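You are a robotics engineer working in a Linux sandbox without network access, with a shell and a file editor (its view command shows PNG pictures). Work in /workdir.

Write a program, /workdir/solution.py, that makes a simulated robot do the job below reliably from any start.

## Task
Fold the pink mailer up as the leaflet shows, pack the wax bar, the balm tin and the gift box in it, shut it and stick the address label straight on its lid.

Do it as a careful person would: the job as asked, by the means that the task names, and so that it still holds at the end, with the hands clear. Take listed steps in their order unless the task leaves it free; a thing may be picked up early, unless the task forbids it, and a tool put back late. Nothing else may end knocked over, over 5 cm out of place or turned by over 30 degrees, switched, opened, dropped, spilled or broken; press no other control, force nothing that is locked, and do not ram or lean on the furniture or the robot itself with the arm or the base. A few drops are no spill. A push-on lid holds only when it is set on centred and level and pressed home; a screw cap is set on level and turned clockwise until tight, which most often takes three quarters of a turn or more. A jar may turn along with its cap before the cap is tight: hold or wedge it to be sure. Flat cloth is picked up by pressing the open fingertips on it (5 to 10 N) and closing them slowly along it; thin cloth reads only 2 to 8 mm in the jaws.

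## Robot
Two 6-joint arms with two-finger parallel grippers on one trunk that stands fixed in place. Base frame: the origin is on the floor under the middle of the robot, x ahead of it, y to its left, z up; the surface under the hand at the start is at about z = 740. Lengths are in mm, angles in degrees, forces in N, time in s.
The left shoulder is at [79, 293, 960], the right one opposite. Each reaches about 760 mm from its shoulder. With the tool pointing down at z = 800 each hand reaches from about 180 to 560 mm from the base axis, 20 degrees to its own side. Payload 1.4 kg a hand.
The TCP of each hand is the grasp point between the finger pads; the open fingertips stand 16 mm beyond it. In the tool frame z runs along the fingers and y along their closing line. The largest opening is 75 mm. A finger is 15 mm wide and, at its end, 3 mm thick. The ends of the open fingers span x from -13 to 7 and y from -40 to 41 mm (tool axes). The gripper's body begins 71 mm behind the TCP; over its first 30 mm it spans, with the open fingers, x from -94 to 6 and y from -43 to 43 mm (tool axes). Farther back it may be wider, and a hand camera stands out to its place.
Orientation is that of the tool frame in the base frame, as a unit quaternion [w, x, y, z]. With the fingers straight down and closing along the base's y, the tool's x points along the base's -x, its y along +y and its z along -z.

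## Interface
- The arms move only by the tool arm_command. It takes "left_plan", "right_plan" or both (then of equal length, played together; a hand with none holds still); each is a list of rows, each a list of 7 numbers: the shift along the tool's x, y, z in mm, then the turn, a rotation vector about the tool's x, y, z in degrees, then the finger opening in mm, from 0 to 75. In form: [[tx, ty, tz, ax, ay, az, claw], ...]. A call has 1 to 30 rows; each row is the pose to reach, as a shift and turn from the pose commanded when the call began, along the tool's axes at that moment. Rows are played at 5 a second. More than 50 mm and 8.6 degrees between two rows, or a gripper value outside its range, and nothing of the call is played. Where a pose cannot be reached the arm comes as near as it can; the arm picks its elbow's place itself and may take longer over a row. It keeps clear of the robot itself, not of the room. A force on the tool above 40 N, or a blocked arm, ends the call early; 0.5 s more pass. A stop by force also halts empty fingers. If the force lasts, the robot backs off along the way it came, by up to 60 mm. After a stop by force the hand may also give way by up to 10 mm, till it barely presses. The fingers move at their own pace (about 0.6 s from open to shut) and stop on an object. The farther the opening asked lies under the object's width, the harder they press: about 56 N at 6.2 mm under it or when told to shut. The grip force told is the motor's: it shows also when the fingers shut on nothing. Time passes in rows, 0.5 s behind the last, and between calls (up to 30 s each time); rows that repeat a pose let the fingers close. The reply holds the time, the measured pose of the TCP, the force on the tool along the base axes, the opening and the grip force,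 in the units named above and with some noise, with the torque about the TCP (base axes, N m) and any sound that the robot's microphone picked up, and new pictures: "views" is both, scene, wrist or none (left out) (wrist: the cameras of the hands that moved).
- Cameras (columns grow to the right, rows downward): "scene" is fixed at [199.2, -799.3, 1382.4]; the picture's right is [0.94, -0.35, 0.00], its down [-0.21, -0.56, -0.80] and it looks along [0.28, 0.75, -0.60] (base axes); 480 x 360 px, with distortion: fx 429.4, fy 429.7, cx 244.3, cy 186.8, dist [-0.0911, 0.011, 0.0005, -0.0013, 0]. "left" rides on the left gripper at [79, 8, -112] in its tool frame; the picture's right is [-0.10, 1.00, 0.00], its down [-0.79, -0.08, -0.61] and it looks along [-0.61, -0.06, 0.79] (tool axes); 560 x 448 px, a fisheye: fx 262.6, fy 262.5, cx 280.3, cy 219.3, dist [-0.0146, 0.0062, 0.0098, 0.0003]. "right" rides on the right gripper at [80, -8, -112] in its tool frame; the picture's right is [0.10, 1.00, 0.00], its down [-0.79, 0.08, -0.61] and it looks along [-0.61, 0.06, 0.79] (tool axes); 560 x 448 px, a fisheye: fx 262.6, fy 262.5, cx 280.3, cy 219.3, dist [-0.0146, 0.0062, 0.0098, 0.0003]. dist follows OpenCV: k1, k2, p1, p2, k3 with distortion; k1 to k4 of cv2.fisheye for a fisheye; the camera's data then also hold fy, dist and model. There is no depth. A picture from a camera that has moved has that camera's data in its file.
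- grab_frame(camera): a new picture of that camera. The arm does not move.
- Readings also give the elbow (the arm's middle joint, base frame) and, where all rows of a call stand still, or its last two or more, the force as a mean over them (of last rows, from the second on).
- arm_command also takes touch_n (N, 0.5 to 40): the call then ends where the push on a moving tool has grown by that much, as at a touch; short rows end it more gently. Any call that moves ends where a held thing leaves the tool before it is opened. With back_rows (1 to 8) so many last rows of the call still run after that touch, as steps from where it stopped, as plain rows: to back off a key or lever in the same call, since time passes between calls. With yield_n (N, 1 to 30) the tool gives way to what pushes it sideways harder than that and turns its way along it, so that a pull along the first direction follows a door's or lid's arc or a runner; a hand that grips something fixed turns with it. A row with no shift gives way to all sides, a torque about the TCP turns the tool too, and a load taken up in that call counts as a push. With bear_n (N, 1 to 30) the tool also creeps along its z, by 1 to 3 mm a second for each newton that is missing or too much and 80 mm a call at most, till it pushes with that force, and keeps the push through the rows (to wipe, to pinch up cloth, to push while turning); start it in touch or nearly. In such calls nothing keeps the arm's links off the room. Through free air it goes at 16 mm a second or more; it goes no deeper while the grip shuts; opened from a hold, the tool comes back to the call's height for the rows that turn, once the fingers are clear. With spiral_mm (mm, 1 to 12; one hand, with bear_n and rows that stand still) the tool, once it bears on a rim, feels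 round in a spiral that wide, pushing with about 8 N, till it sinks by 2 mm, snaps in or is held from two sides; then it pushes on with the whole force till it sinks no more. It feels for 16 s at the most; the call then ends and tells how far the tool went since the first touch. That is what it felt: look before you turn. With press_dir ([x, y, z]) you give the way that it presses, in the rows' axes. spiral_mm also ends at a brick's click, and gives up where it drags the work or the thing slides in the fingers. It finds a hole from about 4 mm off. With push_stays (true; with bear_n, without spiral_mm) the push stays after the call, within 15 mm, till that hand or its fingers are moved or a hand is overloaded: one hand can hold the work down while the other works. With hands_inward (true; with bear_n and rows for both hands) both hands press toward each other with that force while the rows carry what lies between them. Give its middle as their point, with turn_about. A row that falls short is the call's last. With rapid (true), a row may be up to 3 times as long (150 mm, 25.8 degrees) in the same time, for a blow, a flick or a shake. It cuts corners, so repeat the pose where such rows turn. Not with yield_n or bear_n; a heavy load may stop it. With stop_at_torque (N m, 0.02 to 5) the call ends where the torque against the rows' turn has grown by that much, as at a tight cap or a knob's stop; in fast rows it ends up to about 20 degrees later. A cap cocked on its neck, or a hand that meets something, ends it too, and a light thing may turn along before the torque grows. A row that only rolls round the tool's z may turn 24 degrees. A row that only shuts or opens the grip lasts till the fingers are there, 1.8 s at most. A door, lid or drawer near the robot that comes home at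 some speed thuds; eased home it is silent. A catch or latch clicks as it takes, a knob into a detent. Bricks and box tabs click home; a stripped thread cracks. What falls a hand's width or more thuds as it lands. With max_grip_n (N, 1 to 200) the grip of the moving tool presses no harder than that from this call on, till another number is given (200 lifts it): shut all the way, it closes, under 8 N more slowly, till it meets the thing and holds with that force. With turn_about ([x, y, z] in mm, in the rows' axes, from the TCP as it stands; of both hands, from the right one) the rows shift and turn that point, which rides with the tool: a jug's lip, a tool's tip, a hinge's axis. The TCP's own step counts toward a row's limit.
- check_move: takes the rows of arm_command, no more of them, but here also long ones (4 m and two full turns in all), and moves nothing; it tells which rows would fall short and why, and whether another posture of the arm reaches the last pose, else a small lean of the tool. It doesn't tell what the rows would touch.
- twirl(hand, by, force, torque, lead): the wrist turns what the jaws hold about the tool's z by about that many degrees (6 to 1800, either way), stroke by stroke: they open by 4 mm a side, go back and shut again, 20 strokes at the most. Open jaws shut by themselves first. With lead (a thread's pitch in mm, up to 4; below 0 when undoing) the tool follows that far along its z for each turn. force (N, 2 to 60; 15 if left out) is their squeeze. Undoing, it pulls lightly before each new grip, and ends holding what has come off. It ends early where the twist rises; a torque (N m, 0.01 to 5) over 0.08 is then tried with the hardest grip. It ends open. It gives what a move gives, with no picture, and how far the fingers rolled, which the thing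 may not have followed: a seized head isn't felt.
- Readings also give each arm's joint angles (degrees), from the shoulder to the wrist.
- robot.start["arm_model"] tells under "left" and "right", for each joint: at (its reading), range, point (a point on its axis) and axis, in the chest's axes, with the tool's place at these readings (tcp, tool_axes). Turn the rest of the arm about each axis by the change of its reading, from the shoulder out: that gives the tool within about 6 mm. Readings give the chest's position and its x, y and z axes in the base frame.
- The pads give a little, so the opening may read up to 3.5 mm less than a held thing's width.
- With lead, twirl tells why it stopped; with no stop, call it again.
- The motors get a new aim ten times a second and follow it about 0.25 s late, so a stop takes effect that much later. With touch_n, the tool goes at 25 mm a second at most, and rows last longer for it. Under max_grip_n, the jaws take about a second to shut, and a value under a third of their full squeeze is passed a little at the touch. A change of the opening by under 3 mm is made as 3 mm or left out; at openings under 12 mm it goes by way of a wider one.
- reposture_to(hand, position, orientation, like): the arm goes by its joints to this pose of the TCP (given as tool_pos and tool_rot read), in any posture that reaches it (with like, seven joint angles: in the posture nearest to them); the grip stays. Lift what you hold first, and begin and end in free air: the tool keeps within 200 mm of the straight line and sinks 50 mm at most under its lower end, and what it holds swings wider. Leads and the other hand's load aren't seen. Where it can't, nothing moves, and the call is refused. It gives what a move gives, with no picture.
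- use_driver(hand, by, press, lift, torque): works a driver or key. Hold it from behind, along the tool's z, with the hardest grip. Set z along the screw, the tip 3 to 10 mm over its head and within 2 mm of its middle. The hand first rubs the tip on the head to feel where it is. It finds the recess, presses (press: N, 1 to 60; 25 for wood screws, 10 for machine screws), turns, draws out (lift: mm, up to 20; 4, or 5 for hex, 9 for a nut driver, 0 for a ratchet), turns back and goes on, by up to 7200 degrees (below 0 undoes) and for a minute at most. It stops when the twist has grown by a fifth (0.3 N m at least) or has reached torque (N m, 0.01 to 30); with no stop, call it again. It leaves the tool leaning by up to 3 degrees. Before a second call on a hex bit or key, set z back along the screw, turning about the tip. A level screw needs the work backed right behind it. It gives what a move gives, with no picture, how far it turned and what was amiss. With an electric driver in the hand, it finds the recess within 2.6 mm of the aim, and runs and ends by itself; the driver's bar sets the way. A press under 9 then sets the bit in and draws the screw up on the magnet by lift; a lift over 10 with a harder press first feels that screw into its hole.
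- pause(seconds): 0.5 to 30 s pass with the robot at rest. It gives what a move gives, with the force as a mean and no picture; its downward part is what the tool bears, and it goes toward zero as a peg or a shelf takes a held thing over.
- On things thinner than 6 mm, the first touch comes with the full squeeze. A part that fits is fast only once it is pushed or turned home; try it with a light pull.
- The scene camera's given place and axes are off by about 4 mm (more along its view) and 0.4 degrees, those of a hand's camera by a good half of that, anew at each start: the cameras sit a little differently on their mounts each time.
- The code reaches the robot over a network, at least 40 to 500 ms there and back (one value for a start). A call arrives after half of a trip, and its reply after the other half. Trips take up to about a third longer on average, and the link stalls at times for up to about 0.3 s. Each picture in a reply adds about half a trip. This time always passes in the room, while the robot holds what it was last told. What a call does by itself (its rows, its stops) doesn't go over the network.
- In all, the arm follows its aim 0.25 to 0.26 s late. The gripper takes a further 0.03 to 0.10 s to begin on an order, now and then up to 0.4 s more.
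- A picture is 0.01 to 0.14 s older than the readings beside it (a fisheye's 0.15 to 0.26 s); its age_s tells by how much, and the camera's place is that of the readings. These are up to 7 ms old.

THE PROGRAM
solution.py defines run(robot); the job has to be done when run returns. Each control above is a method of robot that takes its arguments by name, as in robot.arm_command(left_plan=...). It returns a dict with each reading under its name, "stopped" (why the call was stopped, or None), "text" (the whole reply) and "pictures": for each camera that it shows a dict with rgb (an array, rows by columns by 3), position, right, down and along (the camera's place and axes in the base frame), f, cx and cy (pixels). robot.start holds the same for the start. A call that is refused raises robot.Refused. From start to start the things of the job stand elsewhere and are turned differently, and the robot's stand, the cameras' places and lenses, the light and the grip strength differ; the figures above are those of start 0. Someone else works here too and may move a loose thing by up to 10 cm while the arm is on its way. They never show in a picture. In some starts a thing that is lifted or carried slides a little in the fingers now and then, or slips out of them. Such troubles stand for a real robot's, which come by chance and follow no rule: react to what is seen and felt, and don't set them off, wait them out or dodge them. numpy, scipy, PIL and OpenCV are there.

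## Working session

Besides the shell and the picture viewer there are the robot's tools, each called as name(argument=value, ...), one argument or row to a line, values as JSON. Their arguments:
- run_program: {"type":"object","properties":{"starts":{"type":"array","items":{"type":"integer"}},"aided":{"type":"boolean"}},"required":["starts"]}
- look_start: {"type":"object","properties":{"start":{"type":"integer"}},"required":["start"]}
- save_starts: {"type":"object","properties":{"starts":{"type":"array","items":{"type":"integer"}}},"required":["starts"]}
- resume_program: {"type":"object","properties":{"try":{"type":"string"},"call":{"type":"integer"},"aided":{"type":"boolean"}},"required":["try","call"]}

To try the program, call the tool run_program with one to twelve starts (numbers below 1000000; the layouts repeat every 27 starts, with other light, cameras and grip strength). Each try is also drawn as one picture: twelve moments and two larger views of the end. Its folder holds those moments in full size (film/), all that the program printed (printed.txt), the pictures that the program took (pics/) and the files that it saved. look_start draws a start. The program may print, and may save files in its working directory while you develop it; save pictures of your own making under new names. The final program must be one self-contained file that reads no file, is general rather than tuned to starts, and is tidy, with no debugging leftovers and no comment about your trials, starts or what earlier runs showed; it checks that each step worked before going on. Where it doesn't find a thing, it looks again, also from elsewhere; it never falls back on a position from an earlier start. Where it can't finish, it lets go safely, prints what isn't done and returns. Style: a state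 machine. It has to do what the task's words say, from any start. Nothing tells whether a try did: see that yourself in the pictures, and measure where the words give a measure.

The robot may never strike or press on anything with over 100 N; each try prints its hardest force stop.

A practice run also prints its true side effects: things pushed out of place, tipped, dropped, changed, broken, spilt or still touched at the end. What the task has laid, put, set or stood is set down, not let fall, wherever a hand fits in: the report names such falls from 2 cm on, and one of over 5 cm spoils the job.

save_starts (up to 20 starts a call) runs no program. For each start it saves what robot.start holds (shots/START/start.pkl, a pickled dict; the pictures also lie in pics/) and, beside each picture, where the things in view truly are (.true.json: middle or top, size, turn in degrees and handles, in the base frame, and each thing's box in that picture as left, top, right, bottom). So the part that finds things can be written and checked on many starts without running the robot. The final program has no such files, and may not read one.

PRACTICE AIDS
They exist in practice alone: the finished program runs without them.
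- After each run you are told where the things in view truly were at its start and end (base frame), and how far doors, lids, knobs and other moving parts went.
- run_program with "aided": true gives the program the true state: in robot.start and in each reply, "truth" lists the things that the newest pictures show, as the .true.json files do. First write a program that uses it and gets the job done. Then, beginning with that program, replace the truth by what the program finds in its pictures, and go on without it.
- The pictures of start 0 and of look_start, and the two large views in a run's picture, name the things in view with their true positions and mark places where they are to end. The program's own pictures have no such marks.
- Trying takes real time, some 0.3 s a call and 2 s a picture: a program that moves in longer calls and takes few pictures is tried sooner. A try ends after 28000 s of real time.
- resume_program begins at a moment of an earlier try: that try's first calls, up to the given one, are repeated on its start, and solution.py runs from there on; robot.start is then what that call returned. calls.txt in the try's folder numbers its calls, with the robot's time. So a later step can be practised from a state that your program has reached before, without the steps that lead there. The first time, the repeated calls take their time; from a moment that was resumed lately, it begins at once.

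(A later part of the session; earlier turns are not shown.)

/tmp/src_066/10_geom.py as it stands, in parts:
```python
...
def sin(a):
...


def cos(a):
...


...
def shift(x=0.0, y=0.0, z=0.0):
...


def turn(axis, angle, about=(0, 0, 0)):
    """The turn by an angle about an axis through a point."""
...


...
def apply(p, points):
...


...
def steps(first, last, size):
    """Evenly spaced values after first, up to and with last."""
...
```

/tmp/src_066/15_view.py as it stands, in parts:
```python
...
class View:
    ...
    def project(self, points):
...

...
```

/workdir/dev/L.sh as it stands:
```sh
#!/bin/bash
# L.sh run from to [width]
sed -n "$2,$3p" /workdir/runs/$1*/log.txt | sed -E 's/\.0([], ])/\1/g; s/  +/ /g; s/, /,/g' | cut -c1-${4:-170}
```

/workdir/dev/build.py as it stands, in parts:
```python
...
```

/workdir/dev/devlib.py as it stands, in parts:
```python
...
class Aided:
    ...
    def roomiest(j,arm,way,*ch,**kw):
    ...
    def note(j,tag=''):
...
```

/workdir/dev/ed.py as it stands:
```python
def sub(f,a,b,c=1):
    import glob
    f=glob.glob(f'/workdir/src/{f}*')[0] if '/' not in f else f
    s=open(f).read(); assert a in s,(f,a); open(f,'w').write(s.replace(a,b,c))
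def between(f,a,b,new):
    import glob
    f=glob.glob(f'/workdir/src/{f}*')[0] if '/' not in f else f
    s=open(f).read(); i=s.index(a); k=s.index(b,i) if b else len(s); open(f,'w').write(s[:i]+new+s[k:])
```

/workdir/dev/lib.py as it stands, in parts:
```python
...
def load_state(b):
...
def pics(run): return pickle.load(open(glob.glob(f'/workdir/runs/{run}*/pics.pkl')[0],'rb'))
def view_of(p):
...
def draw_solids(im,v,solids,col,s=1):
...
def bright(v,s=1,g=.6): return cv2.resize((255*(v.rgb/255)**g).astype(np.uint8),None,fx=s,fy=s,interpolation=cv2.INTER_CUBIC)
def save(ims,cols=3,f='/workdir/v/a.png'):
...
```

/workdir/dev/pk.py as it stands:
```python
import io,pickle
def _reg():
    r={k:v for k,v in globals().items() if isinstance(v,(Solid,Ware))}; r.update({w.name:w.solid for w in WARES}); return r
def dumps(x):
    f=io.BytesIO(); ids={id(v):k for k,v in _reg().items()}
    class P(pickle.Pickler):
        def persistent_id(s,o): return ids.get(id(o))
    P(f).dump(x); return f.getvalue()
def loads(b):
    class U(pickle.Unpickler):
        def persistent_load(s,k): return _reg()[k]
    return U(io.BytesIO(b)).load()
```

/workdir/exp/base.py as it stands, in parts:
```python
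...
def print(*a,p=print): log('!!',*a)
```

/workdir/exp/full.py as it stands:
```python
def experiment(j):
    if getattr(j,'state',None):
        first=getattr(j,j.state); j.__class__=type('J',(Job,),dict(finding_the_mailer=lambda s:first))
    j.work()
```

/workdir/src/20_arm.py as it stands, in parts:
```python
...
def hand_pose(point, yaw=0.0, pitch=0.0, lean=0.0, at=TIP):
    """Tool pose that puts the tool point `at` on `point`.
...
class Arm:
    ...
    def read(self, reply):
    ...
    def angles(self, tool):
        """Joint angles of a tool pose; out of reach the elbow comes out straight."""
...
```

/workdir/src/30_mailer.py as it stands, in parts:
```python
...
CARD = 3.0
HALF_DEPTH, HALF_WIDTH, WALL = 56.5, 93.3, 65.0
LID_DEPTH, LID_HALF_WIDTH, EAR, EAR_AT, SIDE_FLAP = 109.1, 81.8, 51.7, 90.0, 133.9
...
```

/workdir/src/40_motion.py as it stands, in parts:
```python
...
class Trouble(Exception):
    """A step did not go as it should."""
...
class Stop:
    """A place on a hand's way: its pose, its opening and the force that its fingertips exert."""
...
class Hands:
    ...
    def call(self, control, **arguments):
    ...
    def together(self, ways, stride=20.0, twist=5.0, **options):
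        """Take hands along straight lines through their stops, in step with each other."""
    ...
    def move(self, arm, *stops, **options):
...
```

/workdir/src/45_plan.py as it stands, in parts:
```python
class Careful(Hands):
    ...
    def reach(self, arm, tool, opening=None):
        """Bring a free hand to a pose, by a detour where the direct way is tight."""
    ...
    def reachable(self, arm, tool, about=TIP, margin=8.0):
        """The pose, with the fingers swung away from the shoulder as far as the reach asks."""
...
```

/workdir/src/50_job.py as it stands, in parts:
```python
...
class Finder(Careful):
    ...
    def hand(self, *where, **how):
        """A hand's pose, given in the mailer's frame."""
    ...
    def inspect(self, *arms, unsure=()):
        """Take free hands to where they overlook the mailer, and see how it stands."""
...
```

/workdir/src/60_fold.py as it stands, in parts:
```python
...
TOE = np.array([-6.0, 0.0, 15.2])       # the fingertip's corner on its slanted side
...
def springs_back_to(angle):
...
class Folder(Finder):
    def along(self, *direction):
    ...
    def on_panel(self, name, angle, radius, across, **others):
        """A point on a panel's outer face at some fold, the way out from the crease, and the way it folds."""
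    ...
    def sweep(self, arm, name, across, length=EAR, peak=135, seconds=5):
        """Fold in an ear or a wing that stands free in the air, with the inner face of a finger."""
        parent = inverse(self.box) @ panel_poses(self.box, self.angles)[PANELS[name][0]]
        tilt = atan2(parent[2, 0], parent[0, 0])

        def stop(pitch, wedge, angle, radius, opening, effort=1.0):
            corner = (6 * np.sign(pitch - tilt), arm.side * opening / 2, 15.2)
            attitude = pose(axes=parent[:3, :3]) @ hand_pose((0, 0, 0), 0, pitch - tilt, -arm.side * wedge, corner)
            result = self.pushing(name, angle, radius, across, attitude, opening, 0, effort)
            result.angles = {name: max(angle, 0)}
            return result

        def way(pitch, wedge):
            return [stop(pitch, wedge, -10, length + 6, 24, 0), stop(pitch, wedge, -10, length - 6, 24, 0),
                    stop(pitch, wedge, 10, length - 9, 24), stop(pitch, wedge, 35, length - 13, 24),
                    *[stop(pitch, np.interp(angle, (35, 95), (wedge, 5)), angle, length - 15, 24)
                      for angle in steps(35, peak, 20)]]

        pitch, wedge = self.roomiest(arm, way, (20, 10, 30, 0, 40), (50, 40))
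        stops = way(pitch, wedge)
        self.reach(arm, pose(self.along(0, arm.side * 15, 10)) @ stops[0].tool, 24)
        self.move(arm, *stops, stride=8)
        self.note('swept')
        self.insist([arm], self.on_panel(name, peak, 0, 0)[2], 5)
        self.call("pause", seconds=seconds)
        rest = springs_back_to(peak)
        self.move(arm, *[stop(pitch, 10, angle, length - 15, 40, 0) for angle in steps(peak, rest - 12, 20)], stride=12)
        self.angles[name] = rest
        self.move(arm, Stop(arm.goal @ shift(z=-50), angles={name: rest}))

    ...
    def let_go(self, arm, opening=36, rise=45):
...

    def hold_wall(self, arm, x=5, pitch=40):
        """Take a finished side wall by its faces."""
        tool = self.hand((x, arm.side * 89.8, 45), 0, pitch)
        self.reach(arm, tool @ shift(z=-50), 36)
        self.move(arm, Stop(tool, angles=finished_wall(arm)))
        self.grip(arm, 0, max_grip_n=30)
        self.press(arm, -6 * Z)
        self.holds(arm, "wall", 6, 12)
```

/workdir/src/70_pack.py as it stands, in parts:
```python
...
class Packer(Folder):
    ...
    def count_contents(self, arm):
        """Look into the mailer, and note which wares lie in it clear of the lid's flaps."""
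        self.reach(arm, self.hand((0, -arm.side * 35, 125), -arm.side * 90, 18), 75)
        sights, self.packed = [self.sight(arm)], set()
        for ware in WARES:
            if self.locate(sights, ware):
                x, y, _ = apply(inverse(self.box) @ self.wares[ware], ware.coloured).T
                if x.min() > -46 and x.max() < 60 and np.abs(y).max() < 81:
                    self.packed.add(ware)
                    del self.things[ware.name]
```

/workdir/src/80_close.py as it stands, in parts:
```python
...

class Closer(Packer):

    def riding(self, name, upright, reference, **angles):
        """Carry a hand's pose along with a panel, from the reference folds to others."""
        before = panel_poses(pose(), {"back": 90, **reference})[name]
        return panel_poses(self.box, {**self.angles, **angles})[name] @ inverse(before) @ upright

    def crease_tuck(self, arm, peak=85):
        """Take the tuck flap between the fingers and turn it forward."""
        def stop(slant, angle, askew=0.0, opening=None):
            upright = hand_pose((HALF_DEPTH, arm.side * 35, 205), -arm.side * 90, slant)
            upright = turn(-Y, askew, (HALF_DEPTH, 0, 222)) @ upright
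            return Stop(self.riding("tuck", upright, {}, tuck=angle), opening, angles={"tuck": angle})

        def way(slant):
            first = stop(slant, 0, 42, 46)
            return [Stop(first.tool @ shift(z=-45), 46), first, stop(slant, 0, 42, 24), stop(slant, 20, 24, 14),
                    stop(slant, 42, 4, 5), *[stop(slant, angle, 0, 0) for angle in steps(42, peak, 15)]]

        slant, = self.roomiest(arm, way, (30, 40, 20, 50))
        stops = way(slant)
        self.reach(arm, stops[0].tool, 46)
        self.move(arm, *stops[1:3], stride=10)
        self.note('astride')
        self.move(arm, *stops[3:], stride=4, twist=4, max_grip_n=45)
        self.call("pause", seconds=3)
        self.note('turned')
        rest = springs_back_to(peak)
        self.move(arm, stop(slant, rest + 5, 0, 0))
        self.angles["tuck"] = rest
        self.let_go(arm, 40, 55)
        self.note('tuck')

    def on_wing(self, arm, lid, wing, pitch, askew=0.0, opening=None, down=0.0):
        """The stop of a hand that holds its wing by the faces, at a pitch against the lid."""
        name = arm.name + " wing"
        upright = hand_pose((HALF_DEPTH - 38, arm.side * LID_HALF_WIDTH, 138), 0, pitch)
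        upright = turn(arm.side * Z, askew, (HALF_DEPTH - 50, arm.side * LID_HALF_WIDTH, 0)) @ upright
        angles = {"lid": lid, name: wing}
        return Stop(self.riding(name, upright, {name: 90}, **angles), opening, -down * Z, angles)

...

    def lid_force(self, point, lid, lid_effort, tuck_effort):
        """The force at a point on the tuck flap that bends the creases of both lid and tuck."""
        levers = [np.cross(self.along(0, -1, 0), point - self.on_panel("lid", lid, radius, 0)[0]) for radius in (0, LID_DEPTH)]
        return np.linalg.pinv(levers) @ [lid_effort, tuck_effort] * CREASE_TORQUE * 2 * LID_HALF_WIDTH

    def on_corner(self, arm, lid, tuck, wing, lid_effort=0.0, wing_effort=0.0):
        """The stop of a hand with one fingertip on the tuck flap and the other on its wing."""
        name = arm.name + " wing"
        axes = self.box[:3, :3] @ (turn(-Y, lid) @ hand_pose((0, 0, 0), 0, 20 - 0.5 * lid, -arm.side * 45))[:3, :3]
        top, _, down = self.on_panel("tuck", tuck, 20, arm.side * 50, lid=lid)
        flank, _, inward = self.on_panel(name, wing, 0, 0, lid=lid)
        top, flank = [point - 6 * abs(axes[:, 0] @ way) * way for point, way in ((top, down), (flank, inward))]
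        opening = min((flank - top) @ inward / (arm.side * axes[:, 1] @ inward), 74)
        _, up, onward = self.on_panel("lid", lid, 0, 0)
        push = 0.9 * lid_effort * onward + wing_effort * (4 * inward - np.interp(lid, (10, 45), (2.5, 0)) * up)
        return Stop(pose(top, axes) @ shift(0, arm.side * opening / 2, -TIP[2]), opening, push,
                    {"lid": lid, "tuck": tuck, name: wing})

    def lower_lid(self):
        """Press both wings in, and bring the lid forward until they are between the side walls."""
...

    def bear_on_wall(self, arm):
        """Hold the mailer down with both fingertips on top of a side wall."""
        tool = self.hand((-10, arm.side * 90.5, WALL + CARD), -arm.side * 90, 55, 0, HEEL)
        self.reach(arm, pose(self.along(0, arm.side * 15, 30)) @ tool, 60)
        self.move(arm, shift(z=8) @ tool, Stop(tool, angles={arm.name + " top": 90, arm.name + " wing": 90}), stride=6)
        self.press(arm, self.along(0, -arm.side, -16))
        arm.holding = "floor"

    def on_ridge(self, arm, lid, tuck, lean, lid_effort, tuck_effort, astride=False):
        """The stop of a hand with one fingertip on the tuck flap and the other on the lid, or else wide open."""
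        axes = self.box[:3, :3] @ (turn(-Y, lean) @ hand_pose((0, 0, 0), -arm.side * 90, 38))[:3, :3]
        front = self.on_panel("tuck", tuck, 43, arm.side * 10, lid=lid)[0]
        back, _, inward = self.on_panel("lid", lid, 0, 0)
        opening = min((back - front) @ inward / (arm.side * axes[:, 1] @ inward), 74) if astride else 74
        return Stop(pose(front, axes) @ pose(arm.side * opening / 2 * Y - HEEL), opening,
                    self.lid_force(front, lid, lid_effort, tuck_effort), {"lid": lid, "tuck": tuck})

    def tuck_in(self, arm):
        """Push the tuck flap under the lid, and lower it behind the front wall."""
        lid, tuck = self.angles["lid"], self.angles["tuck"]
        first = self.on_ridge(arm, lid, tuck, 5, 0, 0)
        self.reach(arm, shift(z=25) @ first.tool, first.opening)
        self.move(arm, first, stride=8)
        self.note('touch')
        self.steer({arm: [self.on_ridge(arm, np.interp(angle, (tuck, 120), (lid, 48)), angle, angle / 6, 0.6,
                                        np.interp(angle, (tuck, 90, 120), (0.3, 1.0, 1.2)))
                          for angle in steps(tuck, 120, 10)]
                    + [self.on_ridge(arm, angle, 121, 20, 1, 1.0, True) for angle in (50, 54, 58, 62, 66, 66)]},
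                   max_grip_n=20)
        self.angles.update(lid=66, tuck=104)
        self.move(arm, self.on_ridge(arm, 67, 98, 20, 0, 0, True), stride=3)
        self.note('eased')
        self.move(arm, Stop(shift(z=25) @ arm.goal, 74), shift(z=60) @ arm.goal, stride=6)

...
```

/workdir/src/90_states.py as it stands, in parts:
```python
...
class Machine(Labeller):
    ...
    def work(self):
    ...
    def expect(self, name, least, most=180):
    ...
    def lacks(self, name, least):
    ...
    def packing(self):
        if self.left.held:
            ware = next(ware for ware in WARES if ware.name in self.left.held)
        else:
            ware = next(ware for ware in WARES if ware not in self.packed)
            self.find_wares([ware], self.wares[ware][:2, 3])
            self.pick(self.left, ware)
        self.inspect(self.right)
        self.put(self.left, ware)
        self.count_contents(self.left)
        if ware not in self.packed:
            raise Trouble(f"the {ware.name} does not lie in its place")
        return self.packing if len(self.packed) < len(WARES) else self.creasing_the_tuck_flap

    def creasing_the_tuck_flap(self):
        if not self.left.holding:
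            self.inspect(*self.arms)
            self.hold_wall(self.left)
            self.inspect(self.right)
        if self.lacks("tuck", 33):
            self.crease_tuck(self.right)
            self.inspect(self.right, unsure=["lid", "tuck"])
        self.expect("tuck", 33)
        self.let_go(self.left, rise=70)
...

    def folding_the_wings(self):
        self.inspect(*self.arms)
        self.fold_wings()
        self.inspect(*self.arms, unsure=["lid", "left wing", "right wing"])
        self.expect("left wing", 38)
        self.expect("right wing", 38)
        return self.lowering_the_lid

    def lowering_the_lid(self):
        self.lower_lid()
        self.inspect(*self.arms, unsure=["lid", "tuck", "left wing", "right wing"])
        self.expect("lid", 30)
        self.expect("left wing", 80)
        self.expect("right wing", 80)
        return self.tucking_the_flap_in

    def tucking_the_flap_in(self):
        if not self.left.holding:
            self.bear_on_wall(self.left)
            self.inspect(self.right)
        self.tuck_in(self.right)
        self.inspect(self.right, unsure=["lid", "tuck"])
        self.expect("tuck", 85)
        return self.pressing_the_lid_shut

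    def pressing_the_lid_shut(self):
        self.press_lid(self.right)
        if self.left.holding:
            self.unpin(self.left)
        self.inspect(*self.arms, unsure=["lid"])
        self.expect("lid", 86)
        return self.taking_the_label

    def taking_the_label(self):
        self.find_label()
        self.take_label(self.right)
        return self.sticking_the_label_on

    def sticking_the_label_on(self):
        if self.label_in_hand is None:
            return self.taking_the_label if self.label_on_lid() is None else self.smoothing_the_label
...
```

```bash
cd /workdir && cat src/38_wares.py | sed -n 1,92p; cat > dev/t30.py <<'E'
exec(open('/workdir/dev/lib.py').read())
P=pics(sys.argv[1]); print([(i,p['n'],p['cam'][0]) for i,p in enumerate(P)])
save([bright(view_of(P[int(i)])[0],.8) for i in sys.argv[2:]],3)
E
python3 dev/t30.py 076 -1 -2 -3
```

```text
# ---------------------------------------------------------------- the wares and the label
# A ware's frame lies under its middle. That of the label lies at its middle,
# with x running from its free end into the feeder.

TRAY_Z, FEEDER_Z = TABLE_Z + 4, TABLE_Z + 75
LABEL_HALF = np.array([45.0, 30.0, 0.0])
LABEL_CORNERS = LABEL_HALF * [(1, 1, 0), (1, -1, 0), (-1, -1, 0), (-1, 1, 0)]
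LABEL = block((-45, 45), (-30, 30), (-4, 1))
FEEDER = block((-21, 97), (-60, 60), (-75, -1))
STAND = Solid([(x, y, z) for x, z in ((0, 0), (110, 260), (180, 0)) for y in (-300, 300)], 100.0)
TRAY = block((-140, 140), (-65, 65), (0, 9))
CONTENTS = block((-40, 44), (-80, 80), (CARD, 22))


class Ware:
    """A thing to pack. The fingers close along its y; place and yaw are given in the mailer's frame."""

    def __init__(self, name, hues, size, symmetry, pitch, short, place, yaw):
        self.name, self.hues, self.size, self.symmetry = name, hues, np.array(size, float), symmetry
        self.pitch, self.short, self.place, self.yaw = pitch, short, place, yaw
        self.solid = block(*np.outer(size[:2], (-0.5, 0.5)), (0, size[2]))
        self.round = symmetry < 90
        disc = np.array([(22.5 * cos(a), 22.5 * sin(a), size[2]) for a in range(0, 360, 15)])
        self.coloured = disc if self.round else self.solid.corners

    def colour(self, view):
        """How much each pixel looks like this ware, with its lettering filled in."""
        hue, saturation, value = np.moveaxis(cv2.cvtColor(cv2.GaussianBlur(view.rgb, (0, 0), 0.7), cv2.COLOR_RGB2HSV), -1, 0)
        low, high = self.hues
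        return filled(ramp(np.minimum(hue - low, high - hue), -4, 4) * ramp(saturation * value / (value + 20), 0.12, 0.3), 15)


WAX = Ware("wax bar", (245, 310), (75, 45, 18), 180, 25, 2, 0, 0)
TIN = Ware("balm tin", (100, 160), (52, 52, 19), 10, 10, 2, 49.5, -90)
GIFT = Ware("gift box", (156, 210), (52, 52, 18), 90, 23, 9, -49.5, -90)
WARES = [WAX, TIN, GIFT]


def filled(image, size):
    return cv2.morphologyEx(image.astype(np.float32), cv2.MORPH_CLOSE, cv2.getStructuringElement(cv2.MORPH_ELLIPSE, (size, size)))


def paper(view):
    """How much each pixel looks like white paper, with the print filled in."""
    low, high = view.rgb.min(-1), view.rgb.max(-1)
    return filled(ramp(low, 90, 170) * ramp(low / (high + 1), 0.66, 0.86), 7)


def find_ware(sights, ware):
    """Rough pose of a ware, and how well it matches."""
    def top(size):
        return [ware.coloured * size]

    return find_flat([(sight.view, ware.colour(sight.view) * (sight.free > 1e3)) for sight in sights],
                     [(top(1.6), -0.3), (top(1.25), 0), (top(1), 1)], TRAY_Z + ware.size[2], range(0, ware.symmetry, 10))


def find_feeder(sights):
    """Rough pose of the white label on the dark feeder, and how well it matches."""
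    def votes(view):
        dark = (view.light < 125) & (view.rgb[..., 2] > 0.85 * view.rgb[..., 0])
        return np.where(paper(view) > 0.5, 1, -1.0 * dark)

    top = FEEDER.corners[ConvexHull(FEEDER.corners[:, :2]).vertices]
    return find_flat([(sight.view, votes(sight.view) * (sight.free > 1e3)) for sight in sights],
                     [([top], -0.5), ([LABEL_CORNERS], 1)], FEEDER_Z, range(-90, 91, 5))


def find_stand(sights, box):
    """The foot of the leaflet's stand, where the tan table behind the blank gives way to paper, and how clear it is."""
    xs, ys = np.arange(220, 480, 2.0), np.arange(-220, 221, 8.0)
    frames = [on_table(*box[:2, 3], yaw) for yaw in range(-30, 31, 2)]
    points = np.vstack([apply(frame, np.array([(x, y, 0) for y in ys for x in xs])) for frame in frames])
    rises = []
    for sight in sights:
        view, pixels = sight.view, sight.view.project(points)
        red, _, blue = np.moveaxis(np.log(view.rgb + 10), -1, 0)
        hidden = ((sight.depths(stacked(box, {}), unit(apply(inverse(view.pose), points))).min(0) < 1e4)
                  | (sample(sight.free, pixels, 0) < 1e3) | (sample(view.light, pixels, 0) < 50))
        white = cv2.blur(np.where(hidden, -1e3, sample(2 * blue - red, pixels, 0)).reshape(-1, len(xs)), (5, 1))
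        white[white < 0] = np.nan
        rises.append(np.tanh(np.maximum(white[:, 7:] - white[:, :-7], -0.1) / 0.6).reshape(len(frames), len(ys), -1))
    scores = np.nansum(rises, (0, 2)) / (np.isfinite(rises).sum((0, 2)) + 10)
    i, j = np.unravel_index(scores.argmax(), scores.shape)
    return frames[i] @ shift(xs[j + 3]), scores[i, j]


def fit_outline(sights, colour, corners, at, spread):
    """Fit the outline of a convex thing to where its colour ends; spread tells how far its pose may be off.

[(0, 231, 'l'), (1, 232, 'r'), (2, 242, 'l'), (3, 243, 'r'), (4, 249, 'l'), (5, 250, 'r'), (6, 274, 'l'), (7, 275, 'r'), (8, 300, 'l'), (9, 303, 'l'), (10, 308, 'l'), (11, 309, 'r'), (12, 313, 'l'), (13, 314, 'r'), (14, 315, 'l'), (15, 322, 'l'), (16, 324, 'l'), (17, 327, 'l'), (18, 331, 'l'), (19, 332, 'r'), (20, 334, 'l'), (21, 335, 'r'), (22, 336, 'l'), (23, 343, 'l')]
```

View /workdir/v/a.png

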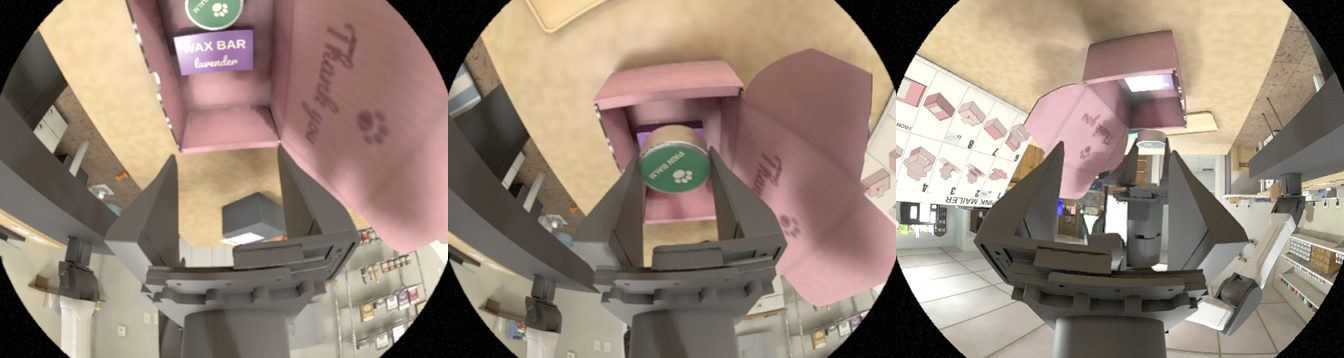

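```bash
cd /workdir && sed -n 92,118p src/38_wares.py; cat > dev/t31.py <<'E'
exec(open('/workdir/dev/lib.py').read())
P=pics(sys.argv[1]); ims=[]
for i in sys.argv[3:]:
    i=int(i); v,st=view_of(P[i]); st=load_state(P[min(i+1,len(P)-1)]['state']); w=[w for w in st['wares'] if w.name.startswith(sys.argv[2])][0]; at=st['wares'][w]
    s=3; im=bright(v,s,.8); draw_solids(im,v,{'w':(w.solid,at)},(255,255,0),s); c=(v.project(apply(at,[(0,0,9)]))[0]*s).astype(int); c=np.maximum(c,(170,130))
    ims.append(im[c[1]-130:c[1]+130,c[0]-170:c[0]+170])
save(ims,4)
E
python3 dev/t31.py 076 wax 8 9 14 15
```

```text
    Gives the pose, and the share of the outline that was found.
    """
    fields, six = [colour(sight.view) for sight in sights], np.zeros(6)

    def outline(sight, field, reach):
        view, now = sight.view, at @ nudge(six)
        ahead = apply(inverse(pointing(view.pose[:3, 3], now[:3, 3] - view.pose[:3, 3])) @ now, corners)
        hull = corners[ConvexHull(ahead[:, :2] / ahead[:, 2:], qhull_options="QJ").vertices]
        rows = [(a + (b - a) * part, unit(b - a)) for a, b in zip(hull, np.roll(hull, 1, 0))
                for part in np.linspace(0, 1, 3 + int(np.linalg.norm(b - a) / 4))[1:-1]]
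        local, along = np.moveaxis(rows, 1, 0)
        points = apply(now, local)
        pixels, normals = edge_normals(view, points, along @ now[:3, :3].T, unit(points - apply(now, corners.mean(0))))
        offset, clarity = strongest(fall(sample(field, across(pixels, normals, reach))))
        free = np.linalg.norm(points - view.pose[:3, 3], axis=1) < sample(sight.free, pixels, 0)
        return view, local, pixels + normals * offset[:, None], normals * (free & (clarity > 0.35))[:, None]

    def misses(six):
        return np.hstack([((view.project(apply(at @ nudge(six), local)) - pixels) * normals).sum(1)
                          for view, local, pixels, normals in found])

    for reach in (24, 12, 6, 3):
        found = [outline(sight, field, reach) for sight, field in zip(sights, fields)]
        six = settle(lambda six: misses(six) / 2, six, 0, np.add(spread, 0.01), 0.4 + reach / 8)[0]
    seen = np.hstack([normals.any(1) for *_, normals in found])
    return at @ nudge(six), np.mean(seen & (np.abs(misses(six)) < 2.5))
```

View /workdir/v/a.png

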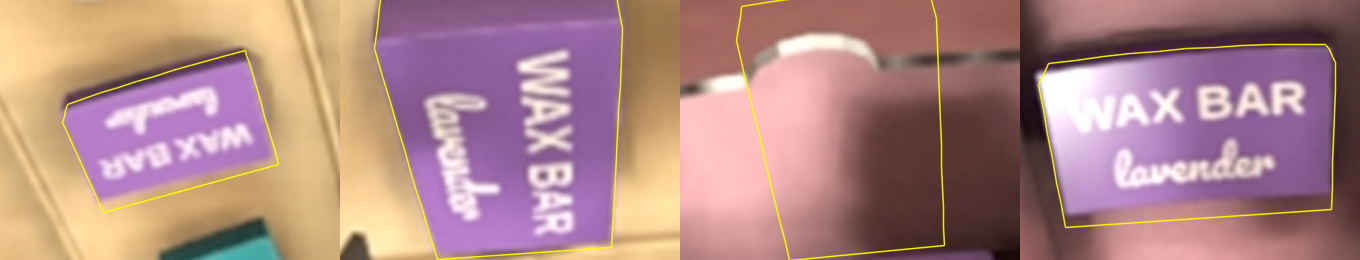

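```bash
cd /workdir && python3 - <<'E'
exec(open('dev/ed.py').read())
sub('70','self.reach(arm, self.hand((0, -arm.side * 35, 125), -arm.side * 90, 18), 75)','self.reach(arm, self.reachable(arm, self.hand((0, arm.side * 22, 115), -arm.side * 90, -3)), 75)')
sub('70','np.abs(y).max() < 81','np.abs(y).max() < 84')
E
python3 dev/build.py exp/full.py 076 packing1; cat src/85_label.py; sed -n 127,142p src/50_job.py
```

```text
resume at call 322


# ---------------------------------------------------------------- the label

LABEL_PLACE = shift(4, -22, 65.5)       # in the mailer's frame


class Labeller(Closer):

    def laying(self, held, angle, rise=0.0, back=0.0, opening=None):
        """The stop of a hand that holds the label slanting over its place, the far end down."""
        label = shift(-back, 0, rise) @ turn(Y, angle, LABEL_HALF * X) @ turn(Y, max(30 - angle, 0), -30 * X)
        return Stop(self.box @ LABEL_PLACE @ label @ inverse(held), opening, angles={"lid": 90, "front": 90, "tuck": 90})

    def take_label(self, arm):
        """Pinch the end that overhangs the feeder, and peel the label off."""
        def grasp(roll, askew):
            return turn(Z, askew) @ turn(X, roll) @ hand_pose((0, 0, 0), 0, 90)

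        def peeling(askew, roll):
            return [Stop(self.label @ shift(x, 0, z) @ turn(Y, 45) @ grasp(roll, askew), opening) for x, z, opening in
                    ((-75, 25, 30), (-50, 0, 30), (-26, 0, 30), (-26, 10, 30), (-26, 10, 0), (-10, 55, 0), (-10, 95, 0))]

        def way(askew, roll):
            held = inverse(shift(-30) @ grasp(roll, askew))
            return peeling(askew, roll) + [self.laying(held, 36, 30), self.laying(held, 6, 8, 35, 10)]

        del self.things["label"]
        askew, roll = self.roomiest(arm, way, (0, -15, 15, -30, 30, -45, 45), (-90, 90))
        self.reach(arm, peeling(askew, roll)[0].tool, 30)
        if not self.locate_label(self.sight(arm), self.label):
            raise Trouble("the label has been moved")
        del self.things["label"]
        stops = peeling(askew, roll)
        self.move(arm, *stops[1:4], stride=5)
        self.note('under')
        self.grip(arm, 0, max_grip_n=25)
        self.note('gripped')
        self.move(arm, *stops[5:], stride=3)
        self.label_in_hand = inverse(shift(-30) @ grasp(roll, askew))

    def on_label(self, arm, x, y, z, force=0.0):
        return Stop(self.box @ LABEL_PLACE @ hand_pose((x, y, z), -arm.side * 90, 35, 0, HEEL), None, -force * Z, {"lid": 90})

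    def lay_label(self, arm):
        """Lay the label down, and hold it with the other hand while the finger slips out from under it."""
        helper = self.other(arm)
        self.reach(helper, self.hand((20, helper.side * 90, 130), -helper.side * 80, 50), 75)
        self.reach(arm, self.laying(self.label_in_hand, 36, 30).tool)
        self.track()
        expected = arm.tool @ self.label_in_hand @ turn(Y, 6, -15 * X)
        at, share = fit_outline([self.sight(helper)], paper, LABEL_CORNERS, expected, (8, 8, 1, 1, 3, 8))
        self.located(None, at, difference(expected, at), share)
        if share < 0.3:
            raise Slipped("the label is not in the hand")
        x, y, *_, yaw = difference(expected, at)
        held = self.label_in_hand @ on_table(x, y, yaw, 0)
        self.move(arm, *[self.laying(held, angle) for angle in (36, 30, 22, 14, 6)], stride=3)
        self.note('laid')
        self.reach(helper, self.on_label(helper, 25, 0, 30).tool, 0)
        self.move(helper, *[self.on_label(helper, 25, 0, 0, force) for force in (0, 3, 6, 9)], stride=5)
        self.label_in_hand = None
        self.move(arm, self.laying(held, 6, 3, 0, 10))
        self.move(arm, self.laying(held, 6, 8, 35), self.laying(held, 30, 20, 55), stride=4)
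        self.note('out')

    def smooth_label(self, arm):
        if arm.opening > 0:
            self.reach(arm, self.on_label(arm, 25, 0, 30).tool, 0)
        for y, x in itertools.product((0, 18, -18), (28, -2, -32)):
            self.move(arm, Stop(arm.goal), shift(z=12) @ arm.goal, self.on_label(arm, x, y, 12),
                      *[self.on_label(arm, x, y, 0, force) for force in (0, 3, 6, 9, 9)], stride=6)
        self.unpin(arm, rise=60)

    def label_on_lid(self):
        """The label's offset from its place on the lid, or None where it is not seen there."""
        place = self.box @ LABEL_PLACE
        at, share = fit_outline([*map(self.sight, self.arms)], paper, LABEL_CORNERS, place, (15, 15, 1, 0, 0, 15))
        self.located(None, at, difference(place, at), share)
        return difference(place, at) if share > 0.3 else None
    def locate_label(self, sight, near):
        """Note where the label lies on the feeder, if the sight shows it near a pose."""
        at, share = fit_outline([sight], paper, LABEL_CORNERS, near, (20, 20, 0.5, 0, 0, 15))
        self.located(None, at, 0, share)
        if share > 0.4:
            self.label = on_table(*at[:2, 3], heading(at), FEEDER_Z)
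            self.things.update(feeder=(FEEDER, self.label), label=(LABEL, self.label))
        return share > 0.4

    def find_label(self):
        likely = [] if self.label is None else [self.label[:2, 3] + (40, 0)]
        for sight in self.survey(self.right, *likely, *self.beside_mailer(-1)):
            near, match = find_feeder([sight])
            if match > 1.15 and self.locate_label(sight, near):
                return
        raise Trouble("the label is not to be seen on its feeder")
```

resume_program(
  try="076_start0",
  call=322,
  aided=true,
)

```text
start 0: the program ran to its end; ended at 1011 s after 102 calls; force stops 0; side effects: none; picture: runs/077_start0/film.png
truly, at the start (base frame, mm): pink mailer middle [362.0, -96.0, 741.0], turned -73.0 degrees; wax bar middle [435.0, 245.0, 753.0], turned -79.0 degrees; pink mailer inside top [366.0, -95.0, 743.0], turned -73.0 degrees; balm tin middle [350.0, 224.0, 753.0], turned -68.0 degrees; gift box middle [521.0, 266.0, 753.0], turned -72.0 degrees; address label middle [431.0, -420.0, 815.0], turned -54.0 degrees; pink mailer left inner wall middle [303.0, 92.0, 741.0], turned to 0.0 degrees (shut 90.0, open 0.0); order tray middle [435.0, 245.0, 744.0], turned -76.0 degrees; pink mailer left wall top middle [313.0, 58.0, 741.0], turned to 0.0 degrees (shut 90.0, open 0.0); pink mailer front wall middle [277.0, -123.0, 741.0], turned to 0.0 degrees (shut 90.0, open 0.0); pink mailer left back ear middle [411.0, 40.0, 741.0], turned to 0.0 degrees (shut 90.0, open 0.0); pink mailer left outer wall middle [324.0, 24.0, 741.0], turned to -0.0 degrees (shut 90.0, open 0.0); pink mailer right front ear middle [313.0, -232.0, 741.0], turned to -0.0 degrees (shut 90.0, open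 0.0); pink mailer right outer wall middle [400.0, -216.0, 741.0], turned to -0.0 degrees (shut 90.0, open 0.0); pink mailer left lid wing middle [499.0, 58.0, 741.0], turned to 0.0 degrees (shut 90.0, open 0.0); pink mailer right wall top middle [410.0, -251.0, 741.0], turned to 0.0 degrees (shut 90.0, open 0.0)
truly, at the end (base frame, mm): pink mailer middle [411.0, -8.0, 742.0], turned -88.0 degrees; wax bar middle [400.0, -7.0, 752.0], turned -1.0 degrees; pink mailer inside top [415.0, -7.0, 743.0], turned -88.0 degrees; balm tin middle [403.0, 42.0, 753.0], turned -135.0 degrees; gift box middle [407.0, -56.0, 752.0], turned 179.0 degrees; address label middle [431.0, -420.0, 815.0], turned -54.0 degrees; pink mailer right lid wing middle [445.0, -103.0, 860.0], turned to 54.2 degrees (shut 90.0, open 0.0); pink mailer left lid wing middle [440.0, 91.0, 860.0], turned to 50.3 degrees (shut 90.0, open 0.0); pink mailer right wall top middle [414.0, -98.0, 806.0], turned to 94.9 degrees (shut 90.0, open 0.0); pink mailer left wall top middle [408.0, 83.0, 806.0], turned to 94.9 degrees (shut 90.0, open 0.0); pink mailer tuck flap middle [429.0, -7.0, 925.0], turned to 66.6 degrees (shut 90.0, open 0.0); pink mailer right outer wall middle [414.0, -101.0, 774.0], turned to 89.6 degrees (shut 90.0, open 0.0); pink mailer left outer wall middle [408.0, 86.0, 774.0], turned to 89.6 degrees (shut 90.0, open 0.0); pink mailer right inner wall middle [414.0, -94.0, 774.0], turned to 85.4 degrees (shut 90.0, open 0.0); pink mailer left inner wall middle [408.0, 79.0, 774.0], turned to 85.4 degrees (shut 90.0, open 0.0); pink mailer right front ear middle [382.0, -99.0, 773.0], turned to 89.5 degrees (shut 90.0, open 0.0)
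truly, parts that move: pink mailer left inner wall turns from 90 (shut) to 0 (open) degrees: 0 at the start, 0 to 109.7 on the way, 85.4 at the end; pink mailer left wall top turns from 90 (shut) to 0 (open) degrees: 0 at the start, 0 to 98.2 on the way, 94.9 at the end; pink mailer front wall turns from 90 (shut) to 0 (open) degrees: 0 at the start, 0 to 89.4 on the way, 89.4 at the end; pink mailer left back ear turns from 90 (shut) to 0 (open) degrees: 0 at the start, 0 to 90.4 on the way, 89.5 at the end; pink mailer left outer wall turns from 90 (shut) to 0 (open) degrees: -0 at the start, -0 to 90.4 on the way, 89.6 at the end; pink mailer right front ear turns from 90 (shut) to 0 (open) degrees: -0 at the start, -0 to 91 on the way, 89.5 at the end; pink mailer right outer wall turns from 90 (shut) to 0 (open) degrees: -0 at the start, -0 to 90.3 on the way, 89.6 at the end; pink mailer left lid wing turns from 90 (shut) to 0 (open) degrees: 0 at the start, -1.6 to 87.7 on the way, 50.3 at the end
```

```bash
cd /workdir && dev/L.sh 077 9 140
```

```text
[339] down | l (1,53,6) (-2,1,0) F(-1,0,3) w50
 at wax (-6,-1,4) 0.78 0.58 [-0.9 -3.1 0.8 -2. ] 0
 at balm (0,50,4) 0.6 1 [ 0. -1.5 1.2 -0. ] 0
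== mark packing2 343 t 817.1
 at gift (97,271,4) 0.92 0.8 [ 3.7 0.1 -0.2 -2. ] 0
 at gift (97,272,3) 0.96 0.97 [ 4.4 1. -0.9 0.1] 0
[350] gripped | l (88,269,8) (-1,0,-2) F(0,1,1) w51
[352] seen (418,-4,-1) [-0.5 0.5 -0.5] sh0.97 
[357] seen (418,-5,-1) [-0.9 -0.4 -0.5] sh0.99 
 at gift (2,-53,91) [ 1.7 -0.1 -0.1 0. 2.3 -0. ] 0.53 [-0.1 -7.3 -3.7 1. ] 0
[359] over | l (2,-42,37) (-1,1,-3) F(0,0,1) w51
[361] down | l (2,-43,23) (-1,-4,13) F(-2,0,8) w51
 at wax (-5,-3,4) 0.8 0.61 [-0.3 -4.1 0.9 -0.4] 0
 at balm (0,50,4) 0.61 1 [-0.2 -1.2 1.2 -0. ] 0
 at gift (2,-57,4) 0.84 0.71 [-1.1 -8.2 -8. -1.1] 21
== mark creasing_the_tuck_flap 365 t 861.5
[368] seen (418,-4,0) [-1.3 0.7 -0.1] sh0.98 
[374] seen (419,-6,-1) [-0.3 -0.2 -0.6] sh0.97 
 crease_tuck (40,) []
[376] astride [426,-5,741] 0 0 lid=-35 tuck=12 | l (7,88,47) (3,-4,2) F(0,-1,10) w9 r (140,-34,181) (1,1,-2) F(0,-2,3) w24
[378] turned [427,-5,742] 0 0 lid=-30 tuck=85 | r (87,-34,178) (-1,1,1) F(-2,-2,2) w2
[382] tuck tuck=47 | r (96,-70,232) (0,0,2) F(0,0,-1) w40
[385] seen (418,-6,-1) [-1. -0.7 -0.3] sh0.97 tuck=50
== mark folding_the_wings 388 t 916.2
[391] seen (419,-5,-1) [-0.5 -0.2 -0.1] sh0.98 
[394] astride [428,-4,742] 0 0 lid=-33 | l (99,122,119) (-1,0,-4) F(-1,0,1) w20 r (99,-120,119) (-2,3,-4) F(-1,-1,1) w20
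 ! 395 stopped in row 7 (left hand): the held thing left the tool; the commanded pose is now the measured one
[398] turned [433,-9,742] 3 0 back=89.4 lid=-30 LW=88 RW=92 | l (63,80,147) (1,-2,0) F(-1,2,-2) w3 r (60,-82,145) (-2,0,-2) F(-2,-2,-1) w3
[399] raised [429,-9,742] 2 0 lid=1 | l (12,78,135) (-4,-3,-2) F(1,0,3) w3 r (10,-84,127) (-7,-3,-10) F(2,0,0) w3
[406] seen (428,-6,2) [ 0.2 -0. -0. ] sh0.97 lid=-9 LW=51/50 RW=55/54
== mark lowering_the_lid 406 t 960.8
[409] touch [435,-5,741] 2 0 back=91.1 lid=-10 LW=50 RW=54 | l (62,75,170) (0,0,1) F(-2,0,0) w72 r (61,-75,169) (0,0,0) F(-2,-1,0) w71
[410] ('steer',[-1,-2.3,-1.4],[-1.1,2.3,-1.4]) [431,-5,741] 2 0 lid=-2 LW=65 RW=65 | l (49,70,168) (-7,1,-6) F(3,2,1) w56 r (47,-69,168) (-8,0,-5) F(3,-2,1) w57
[411] ('steer',[0.8,-4,-2.1],[0.8,4,-2.2]) [429,-6,741] 2 0 tuck=50 RW=73 | l (50,70,168) (1,5,-8) F(2,4,0) w45 r (48,-69,168) (-1,-4,-8) F(2,-4,0) w46
[412] ('steer',[0.3,-3.9,-1],[0.5,4,-1.1]) [427,-6,742] 2 1 back=91.7 lid=8 | l (30,71,167) (3,5,-5) F(3,2,0) w45 r (30,-69,167) (3,-4,-5) F(2,-3,0) w44
[413] ('steer',[0.1,-4.3,0.4],[0.1,3.9,0.5]) [425,-7,743] 3 2 lid=15 RW=71 | l (11,69,167) (5,3,2) F(3,5,-1) w45 r (12,-70,166) (6,-4,2) F(1,-4,0) w44
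[414] ('steer',[-0.1,-5.1,0.8],[-0.3,4.6,1]) [416,-7,743] 3 1 lid=18 RW=59 | l (0,65,166) (11,-1,14) F(3,5,1) w45 r (0,-66,166) (12,0,13) F(2,-7,1) w44
[415] ('steer',[-1,-5.5,0.3],[-1.4,4.9,0.6]) [416,-7,743] 2 1 lid=21 tuck=70 LT=95 LI=85 RT=95 RI=86 | l (-6,64,164) (21,-2,27) F(2,6,2) w45 r (-7,-65,163) (20,1,26) F(3,
[416] ('steer',[-2.3,-5.8,-1.6],[-2.4,5.4,-1.4]) [415,-7,742] 2 0 back=91.1 tuck=90 | l (-7,62,160) (32,-4,42) F(-1,10,9) w45 r (-7,-63,160) (32,3,42) F(0,-10,12) w44
[418] relaxed [414,-7,742] 2 0 tuck=116 LW=63 | l (-20,70,131) (19,1,18) F(1,2,3) w54 r (-15,-70,138) (23,-1,24) F(1,-1,5) w53
[424] seen (403,-8,2) [0.1 0.5 0.3] sh0.94 lid=6 tuck=64/67 LW=69/50 RW=63/54
!! Trouble while lowering the lid: the lid stands at 6 degrees.
!! Not done: lowering the lid,and the steps after it.
== mark None 424 t 1011.2
== mark end 424 t 1011.2
real 466.22 cpu 36.89 pics 27
```

```bash
cd /workdir && python3 - <<'E'
exec(open('dev/ed.py').read())
sub('80','''        rest = springs_back_to(peak)
        self.move(arm, stop(slant, rest + 5, 0, 0))
        self.angles["tuck"] = rest
''','''        self.move(arm, Stop(stop(slant, 55, 0, 0, lid=5).tool, push=self.along(-1, 0, 0)), stride=5)
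        self.angles.update(lid=0, tuck=springs_back_to(peak))
''')
sub('80','def stop(slant, angle, askew=0.0, opening=None):','def stop(slant, angle, askew=0.0, opening=None, **others):')
sub('80','self.riding("tuck", upright, {}, tuck=angle)','self.riding("tuck", upright, {}, tuck=angle, **others)')
sub('80','"""Take the tuck flap between the fingers and turn it forward."""','"""Take the tuck flap between the fingers, turn it forward, and draw the lid upright by it."""')
between('80','    def on_wing(','    def lid_force','''    def turn_wings(self):
        """Take both wings by their faces, and turn them in."""
        def stop(arm, wing, askew, opening):
            name = arm.name + " wing"
            upright = hand_pose((HALF_DEPTH - 38, arm.side * LID_HALF_WIDTH, 138), 0, 56)
            upright = turn(arm.side * Z, askew, (HALF_DEPTH - 50, arm.side * LID_HALF_WIDTH, 0)) @ upright
            return Stop(self.riding(name, upright, {name: 90}, **{name: wing}), opening, angles={name: wing})

        def both(*rows, **options):
            self.together({arm: [stop(arm, *row) for row in rows] for arm in self.arms}, **options)

        for arm in self.arms:
            self.reach(arm, stop(arm, 0, 40, 44).tool @ shift(z=-40), 44)
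        both((0, 40, 44), (0, 40, 20), stride=10)
        self.note('astride')
        both((18, 22, 12), (36, 6, 5), *[(wing, 0, 0) for wing in (50, 65, 80, 93)], stride=4, twist=4, max_grip_n=25)
        self.call("pause", seconds=3)
        self.note('turned')
        both((75, 0, 0), (58, 0, 0), stride=6, twist=4)
        self.angles.update(dict.fromkeys(WINGS, 55))
        self.together({arm: [Stop(arm.goal, 24)] * 3 + [arm.goal @ shift(z=-45)] for arm in self.arms})

    def squeeze_wings(self, peaks):
        """Push each wing over with one finger and squeeze it toward the lid, which the other finger backs."""
        def stop(arm, pitch, wing, spare, force=0.0, radius=36):
            ahead = radius * sin(wing) - CARD / 2 * cos(wing)
            opening, aside = ahead + CARD / 2 + spare, LID_HALF_WIDTH + radius * cos(wing) + CARD / 2 * sin(wing)
            upright = hand_pose((HALF_DEPTH - ahead + opening / 2, arm.side * aside, 130), -arm.side * 90, pitch, 0, TOE)
            return Stop(self.riding("lid", upright, {}), opening, self.along(0, -arm.side * force, 0),
                        {arm.name + " wing": wing, "lid": self.angles["lid"], "tuck": self.angles.get("tuck", 0)})

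        def way(arm, pitch):
            wing = min(self.angles[arm.name + " wing"], 80)
            first = stop(arm, pitch, wing, 12)
            return [Stop(first.tool @ shift(z=-40), first.opening, angles=first.angles), first,
                    *[stop(arm, pitch, *row) for row in ((wing / 2 + 45, 12, 3), (90, 10, 3), (110, 6, 3), (128, 2, 3))],
                    stop(arm, pitch, peaks[arm], 0, 3)]

        pitches = {arm: self.roomiest(arm, lambda pitch: way(arm, pitch), (60, 52, 68, 45))[0] for arm in self.arms}
        ways = {arm: way(arm, pitches[arm]) for arm in self.arms}
        for arm, (beside, *_) in ways.items():
            self.reach(arm, beside.tool, beside.opening)
        self.together({arm: stops[1:] for arm, stops in ways.items()}, stride=4, max_grip_n=45)
        self.call("pause", seconds=5)
        self.note('squeezed')
        self.together({arm: [*[stop(arm, pitches[arm], wing, 10) for wing in (130, 110, 90)], ways[arm][0].tool]
                       for arm in self.arms}, stride=6)
        self.angles.update(dict.fromkeys(WINGS, 88))

''')
between('80','    def on_corner','    def bear_on_wall','')
sub('80','''class Closer(Packer):''','''WINGS = ["left wing", "right wing"]


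class Closer(Packer):''')
sub('80','''    def tuck_in(self, arm):
        """Push the tuck flap under the lid, and lower it behind the front wall."""
''','''    def lower_lid(self, arm):
        """Bring the lid forward by its tuck flap, until the wings are well between the side walls."""
        lid, tuck = self.angles["lid"], self.angles["tuck"]
        first = self.on_ridge(arm, lid, tuck, 0, 0, 0, radius=22)
        self.reach(arm, shift(z=45) @ first.tool, first.opening)
        self.move(arm, first, stride=8)
        self.note('touch')
        self.move(arm, *[self.on_ridge(arm, angle, tuck + 4, 0, 0.9, 0.3, radius=22) for angle in steps(lid, 52, 8)], stride=4)
        self.call("pause", seconds=4)
        self.note('lowered')
        self.move(arm, *[self.on_ridge(arm, angle, tuck, 0, 0, 0, radius=22) for angle in (40, 28, 15)], stride=6)
        self.angles["lid"] = 30

    def tuck_in(self, arm):
        """Push the tuck flap under the lid, and lower it behind the front wall."""
''')
sub('80','tuck_effort, astride=False):','tuck_effort, astride=False, radius=43):')
sub('80','self.on_panel("tuck", tuck, 43,','self.on_panel("tuck", tuck, radius,')
between('60','\n    def hold_wall',None,'')
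sub('90','else self.creasing_the_tuck_flap','else self.folding_the_wings')
between('90','    def creasing_the_tuck_flap','    def pressing_the_lid_shut','''    def folding_the_wings(self):
        """Creased far enough, the wings spring back to stand square, and then fit between the side walls."""
        if self.left.holding:
            self.let_go(self.left)
        self.inspect(*self.arms)
        if any(self.lacks(wing, 38) for wing in WINGS):
            self.turn_wings()
            self.inspect(*self.arms, unsure=["lid", *WINGS])
        for wing in WINGS:
            self.expect(wing, 38)
        peaks = dict.fromkeys(self.arms, 150 + 3 * self.attempt)
        for _ in range(3):
            self.squeeze_wings(peaks)
            self.inspect(*self.arms, unsure=["lid", *WINGS])
            if not any(self.lacks(wing, 86) for wing in WINGS):
                return self.creasing_the_tuck_flap
            peaks = {arm: min(peak + 1.4 * (90 - self.angles[arm.name + " wing"]), 170) for arm, peak in peaks.items()}
        raise Trouble("the wings do not stay square")

    def steady_mailer(self):
        if not self.left.holding:
            self.bear_on_wall(self.left)
            self.inspect(self.right)

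    def creasing_the_tuck_flap(self):
        self.steady_mailer()
        if self.lacks("tuck", 33):
            self.crease_tuck(self.right)
            self.inspect(self.right, unsure=["lid", "tuck"])
        self.expect("tuck", 33)
        return self.lowering_the_lid

    def lowering_the_lid(self):
        self.steady_mailer()
        self.lower_lid(self.right)
        self.inspect(self.right, unsure=["lid", "tuck"])
        self.expect("lid", 24)
        return self.tucking_the_flap_in

    def tucking_the_flap_in(self):
        self.steady_mailer()
        self.tuck_in(self.right)
        self.inspect(self.right, unsure=["lid", "tuck"])
        self.expect("tuck", 85)
        return self.pressing_the_lid_shut

''')
E
grep -n "^HEEL" src/*.py
cat > exp/from.py <<'E'
def experiment(j):
    first=getattr(j,FIRST); j.__class__=type('J',(Job,),dict(finding_the_mailer=lambda s:first))
    j.work()
FIRST='folding_the_wings'
E
python3 dev/build.py exp/from.py 077 creasing_the_tuck_flap; python3 dev/t30.py 077 0;  python3 dev/t31.py 077 gift 8 9 15; cp v/a.png v/b.png; python3 dev/t30.py 077 9 14 15 >/dev/null; python3 -c "
import cv2,numpy as np
a,b=[cv2.imread('/workdir/v/%s.png'%k) for k in 'ab']; w=min(a.shape[1],1020); cv2.imwrite('/workdir/v/a.png',np.vstack([cv2.resize(a,(1020,272)),b[:,:1020]]))"
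```

```text
resume at call 365
[(0, 324, 'l'), (1, 327, 'l'), (2, 331, 'l'), (3, 332, 'r'), (4, 334, 'l'), (5, 335, 'r'), (6, 336, 'l'), (7, 343, 'l'), (8, 345, 'l'), (9, 348, 'l'), (10, 352, 'r'), (11, 356, 'l'), (12, 357, 'r'), (13, 358, 'l'), (14, 365, 'l'), (15, 367, 'l'), (16, 368, 'r'), (17, 373, 'l'), (18, 374, 'r'), (19, 384, 'l'), (20, 385, 'r'), (21, 390, 'l'), (22, 391, 'r'), (23, 405, 'l'), (24, 406, 'r'), (25, 423, 'l'), (26, 424, 'r')]
```

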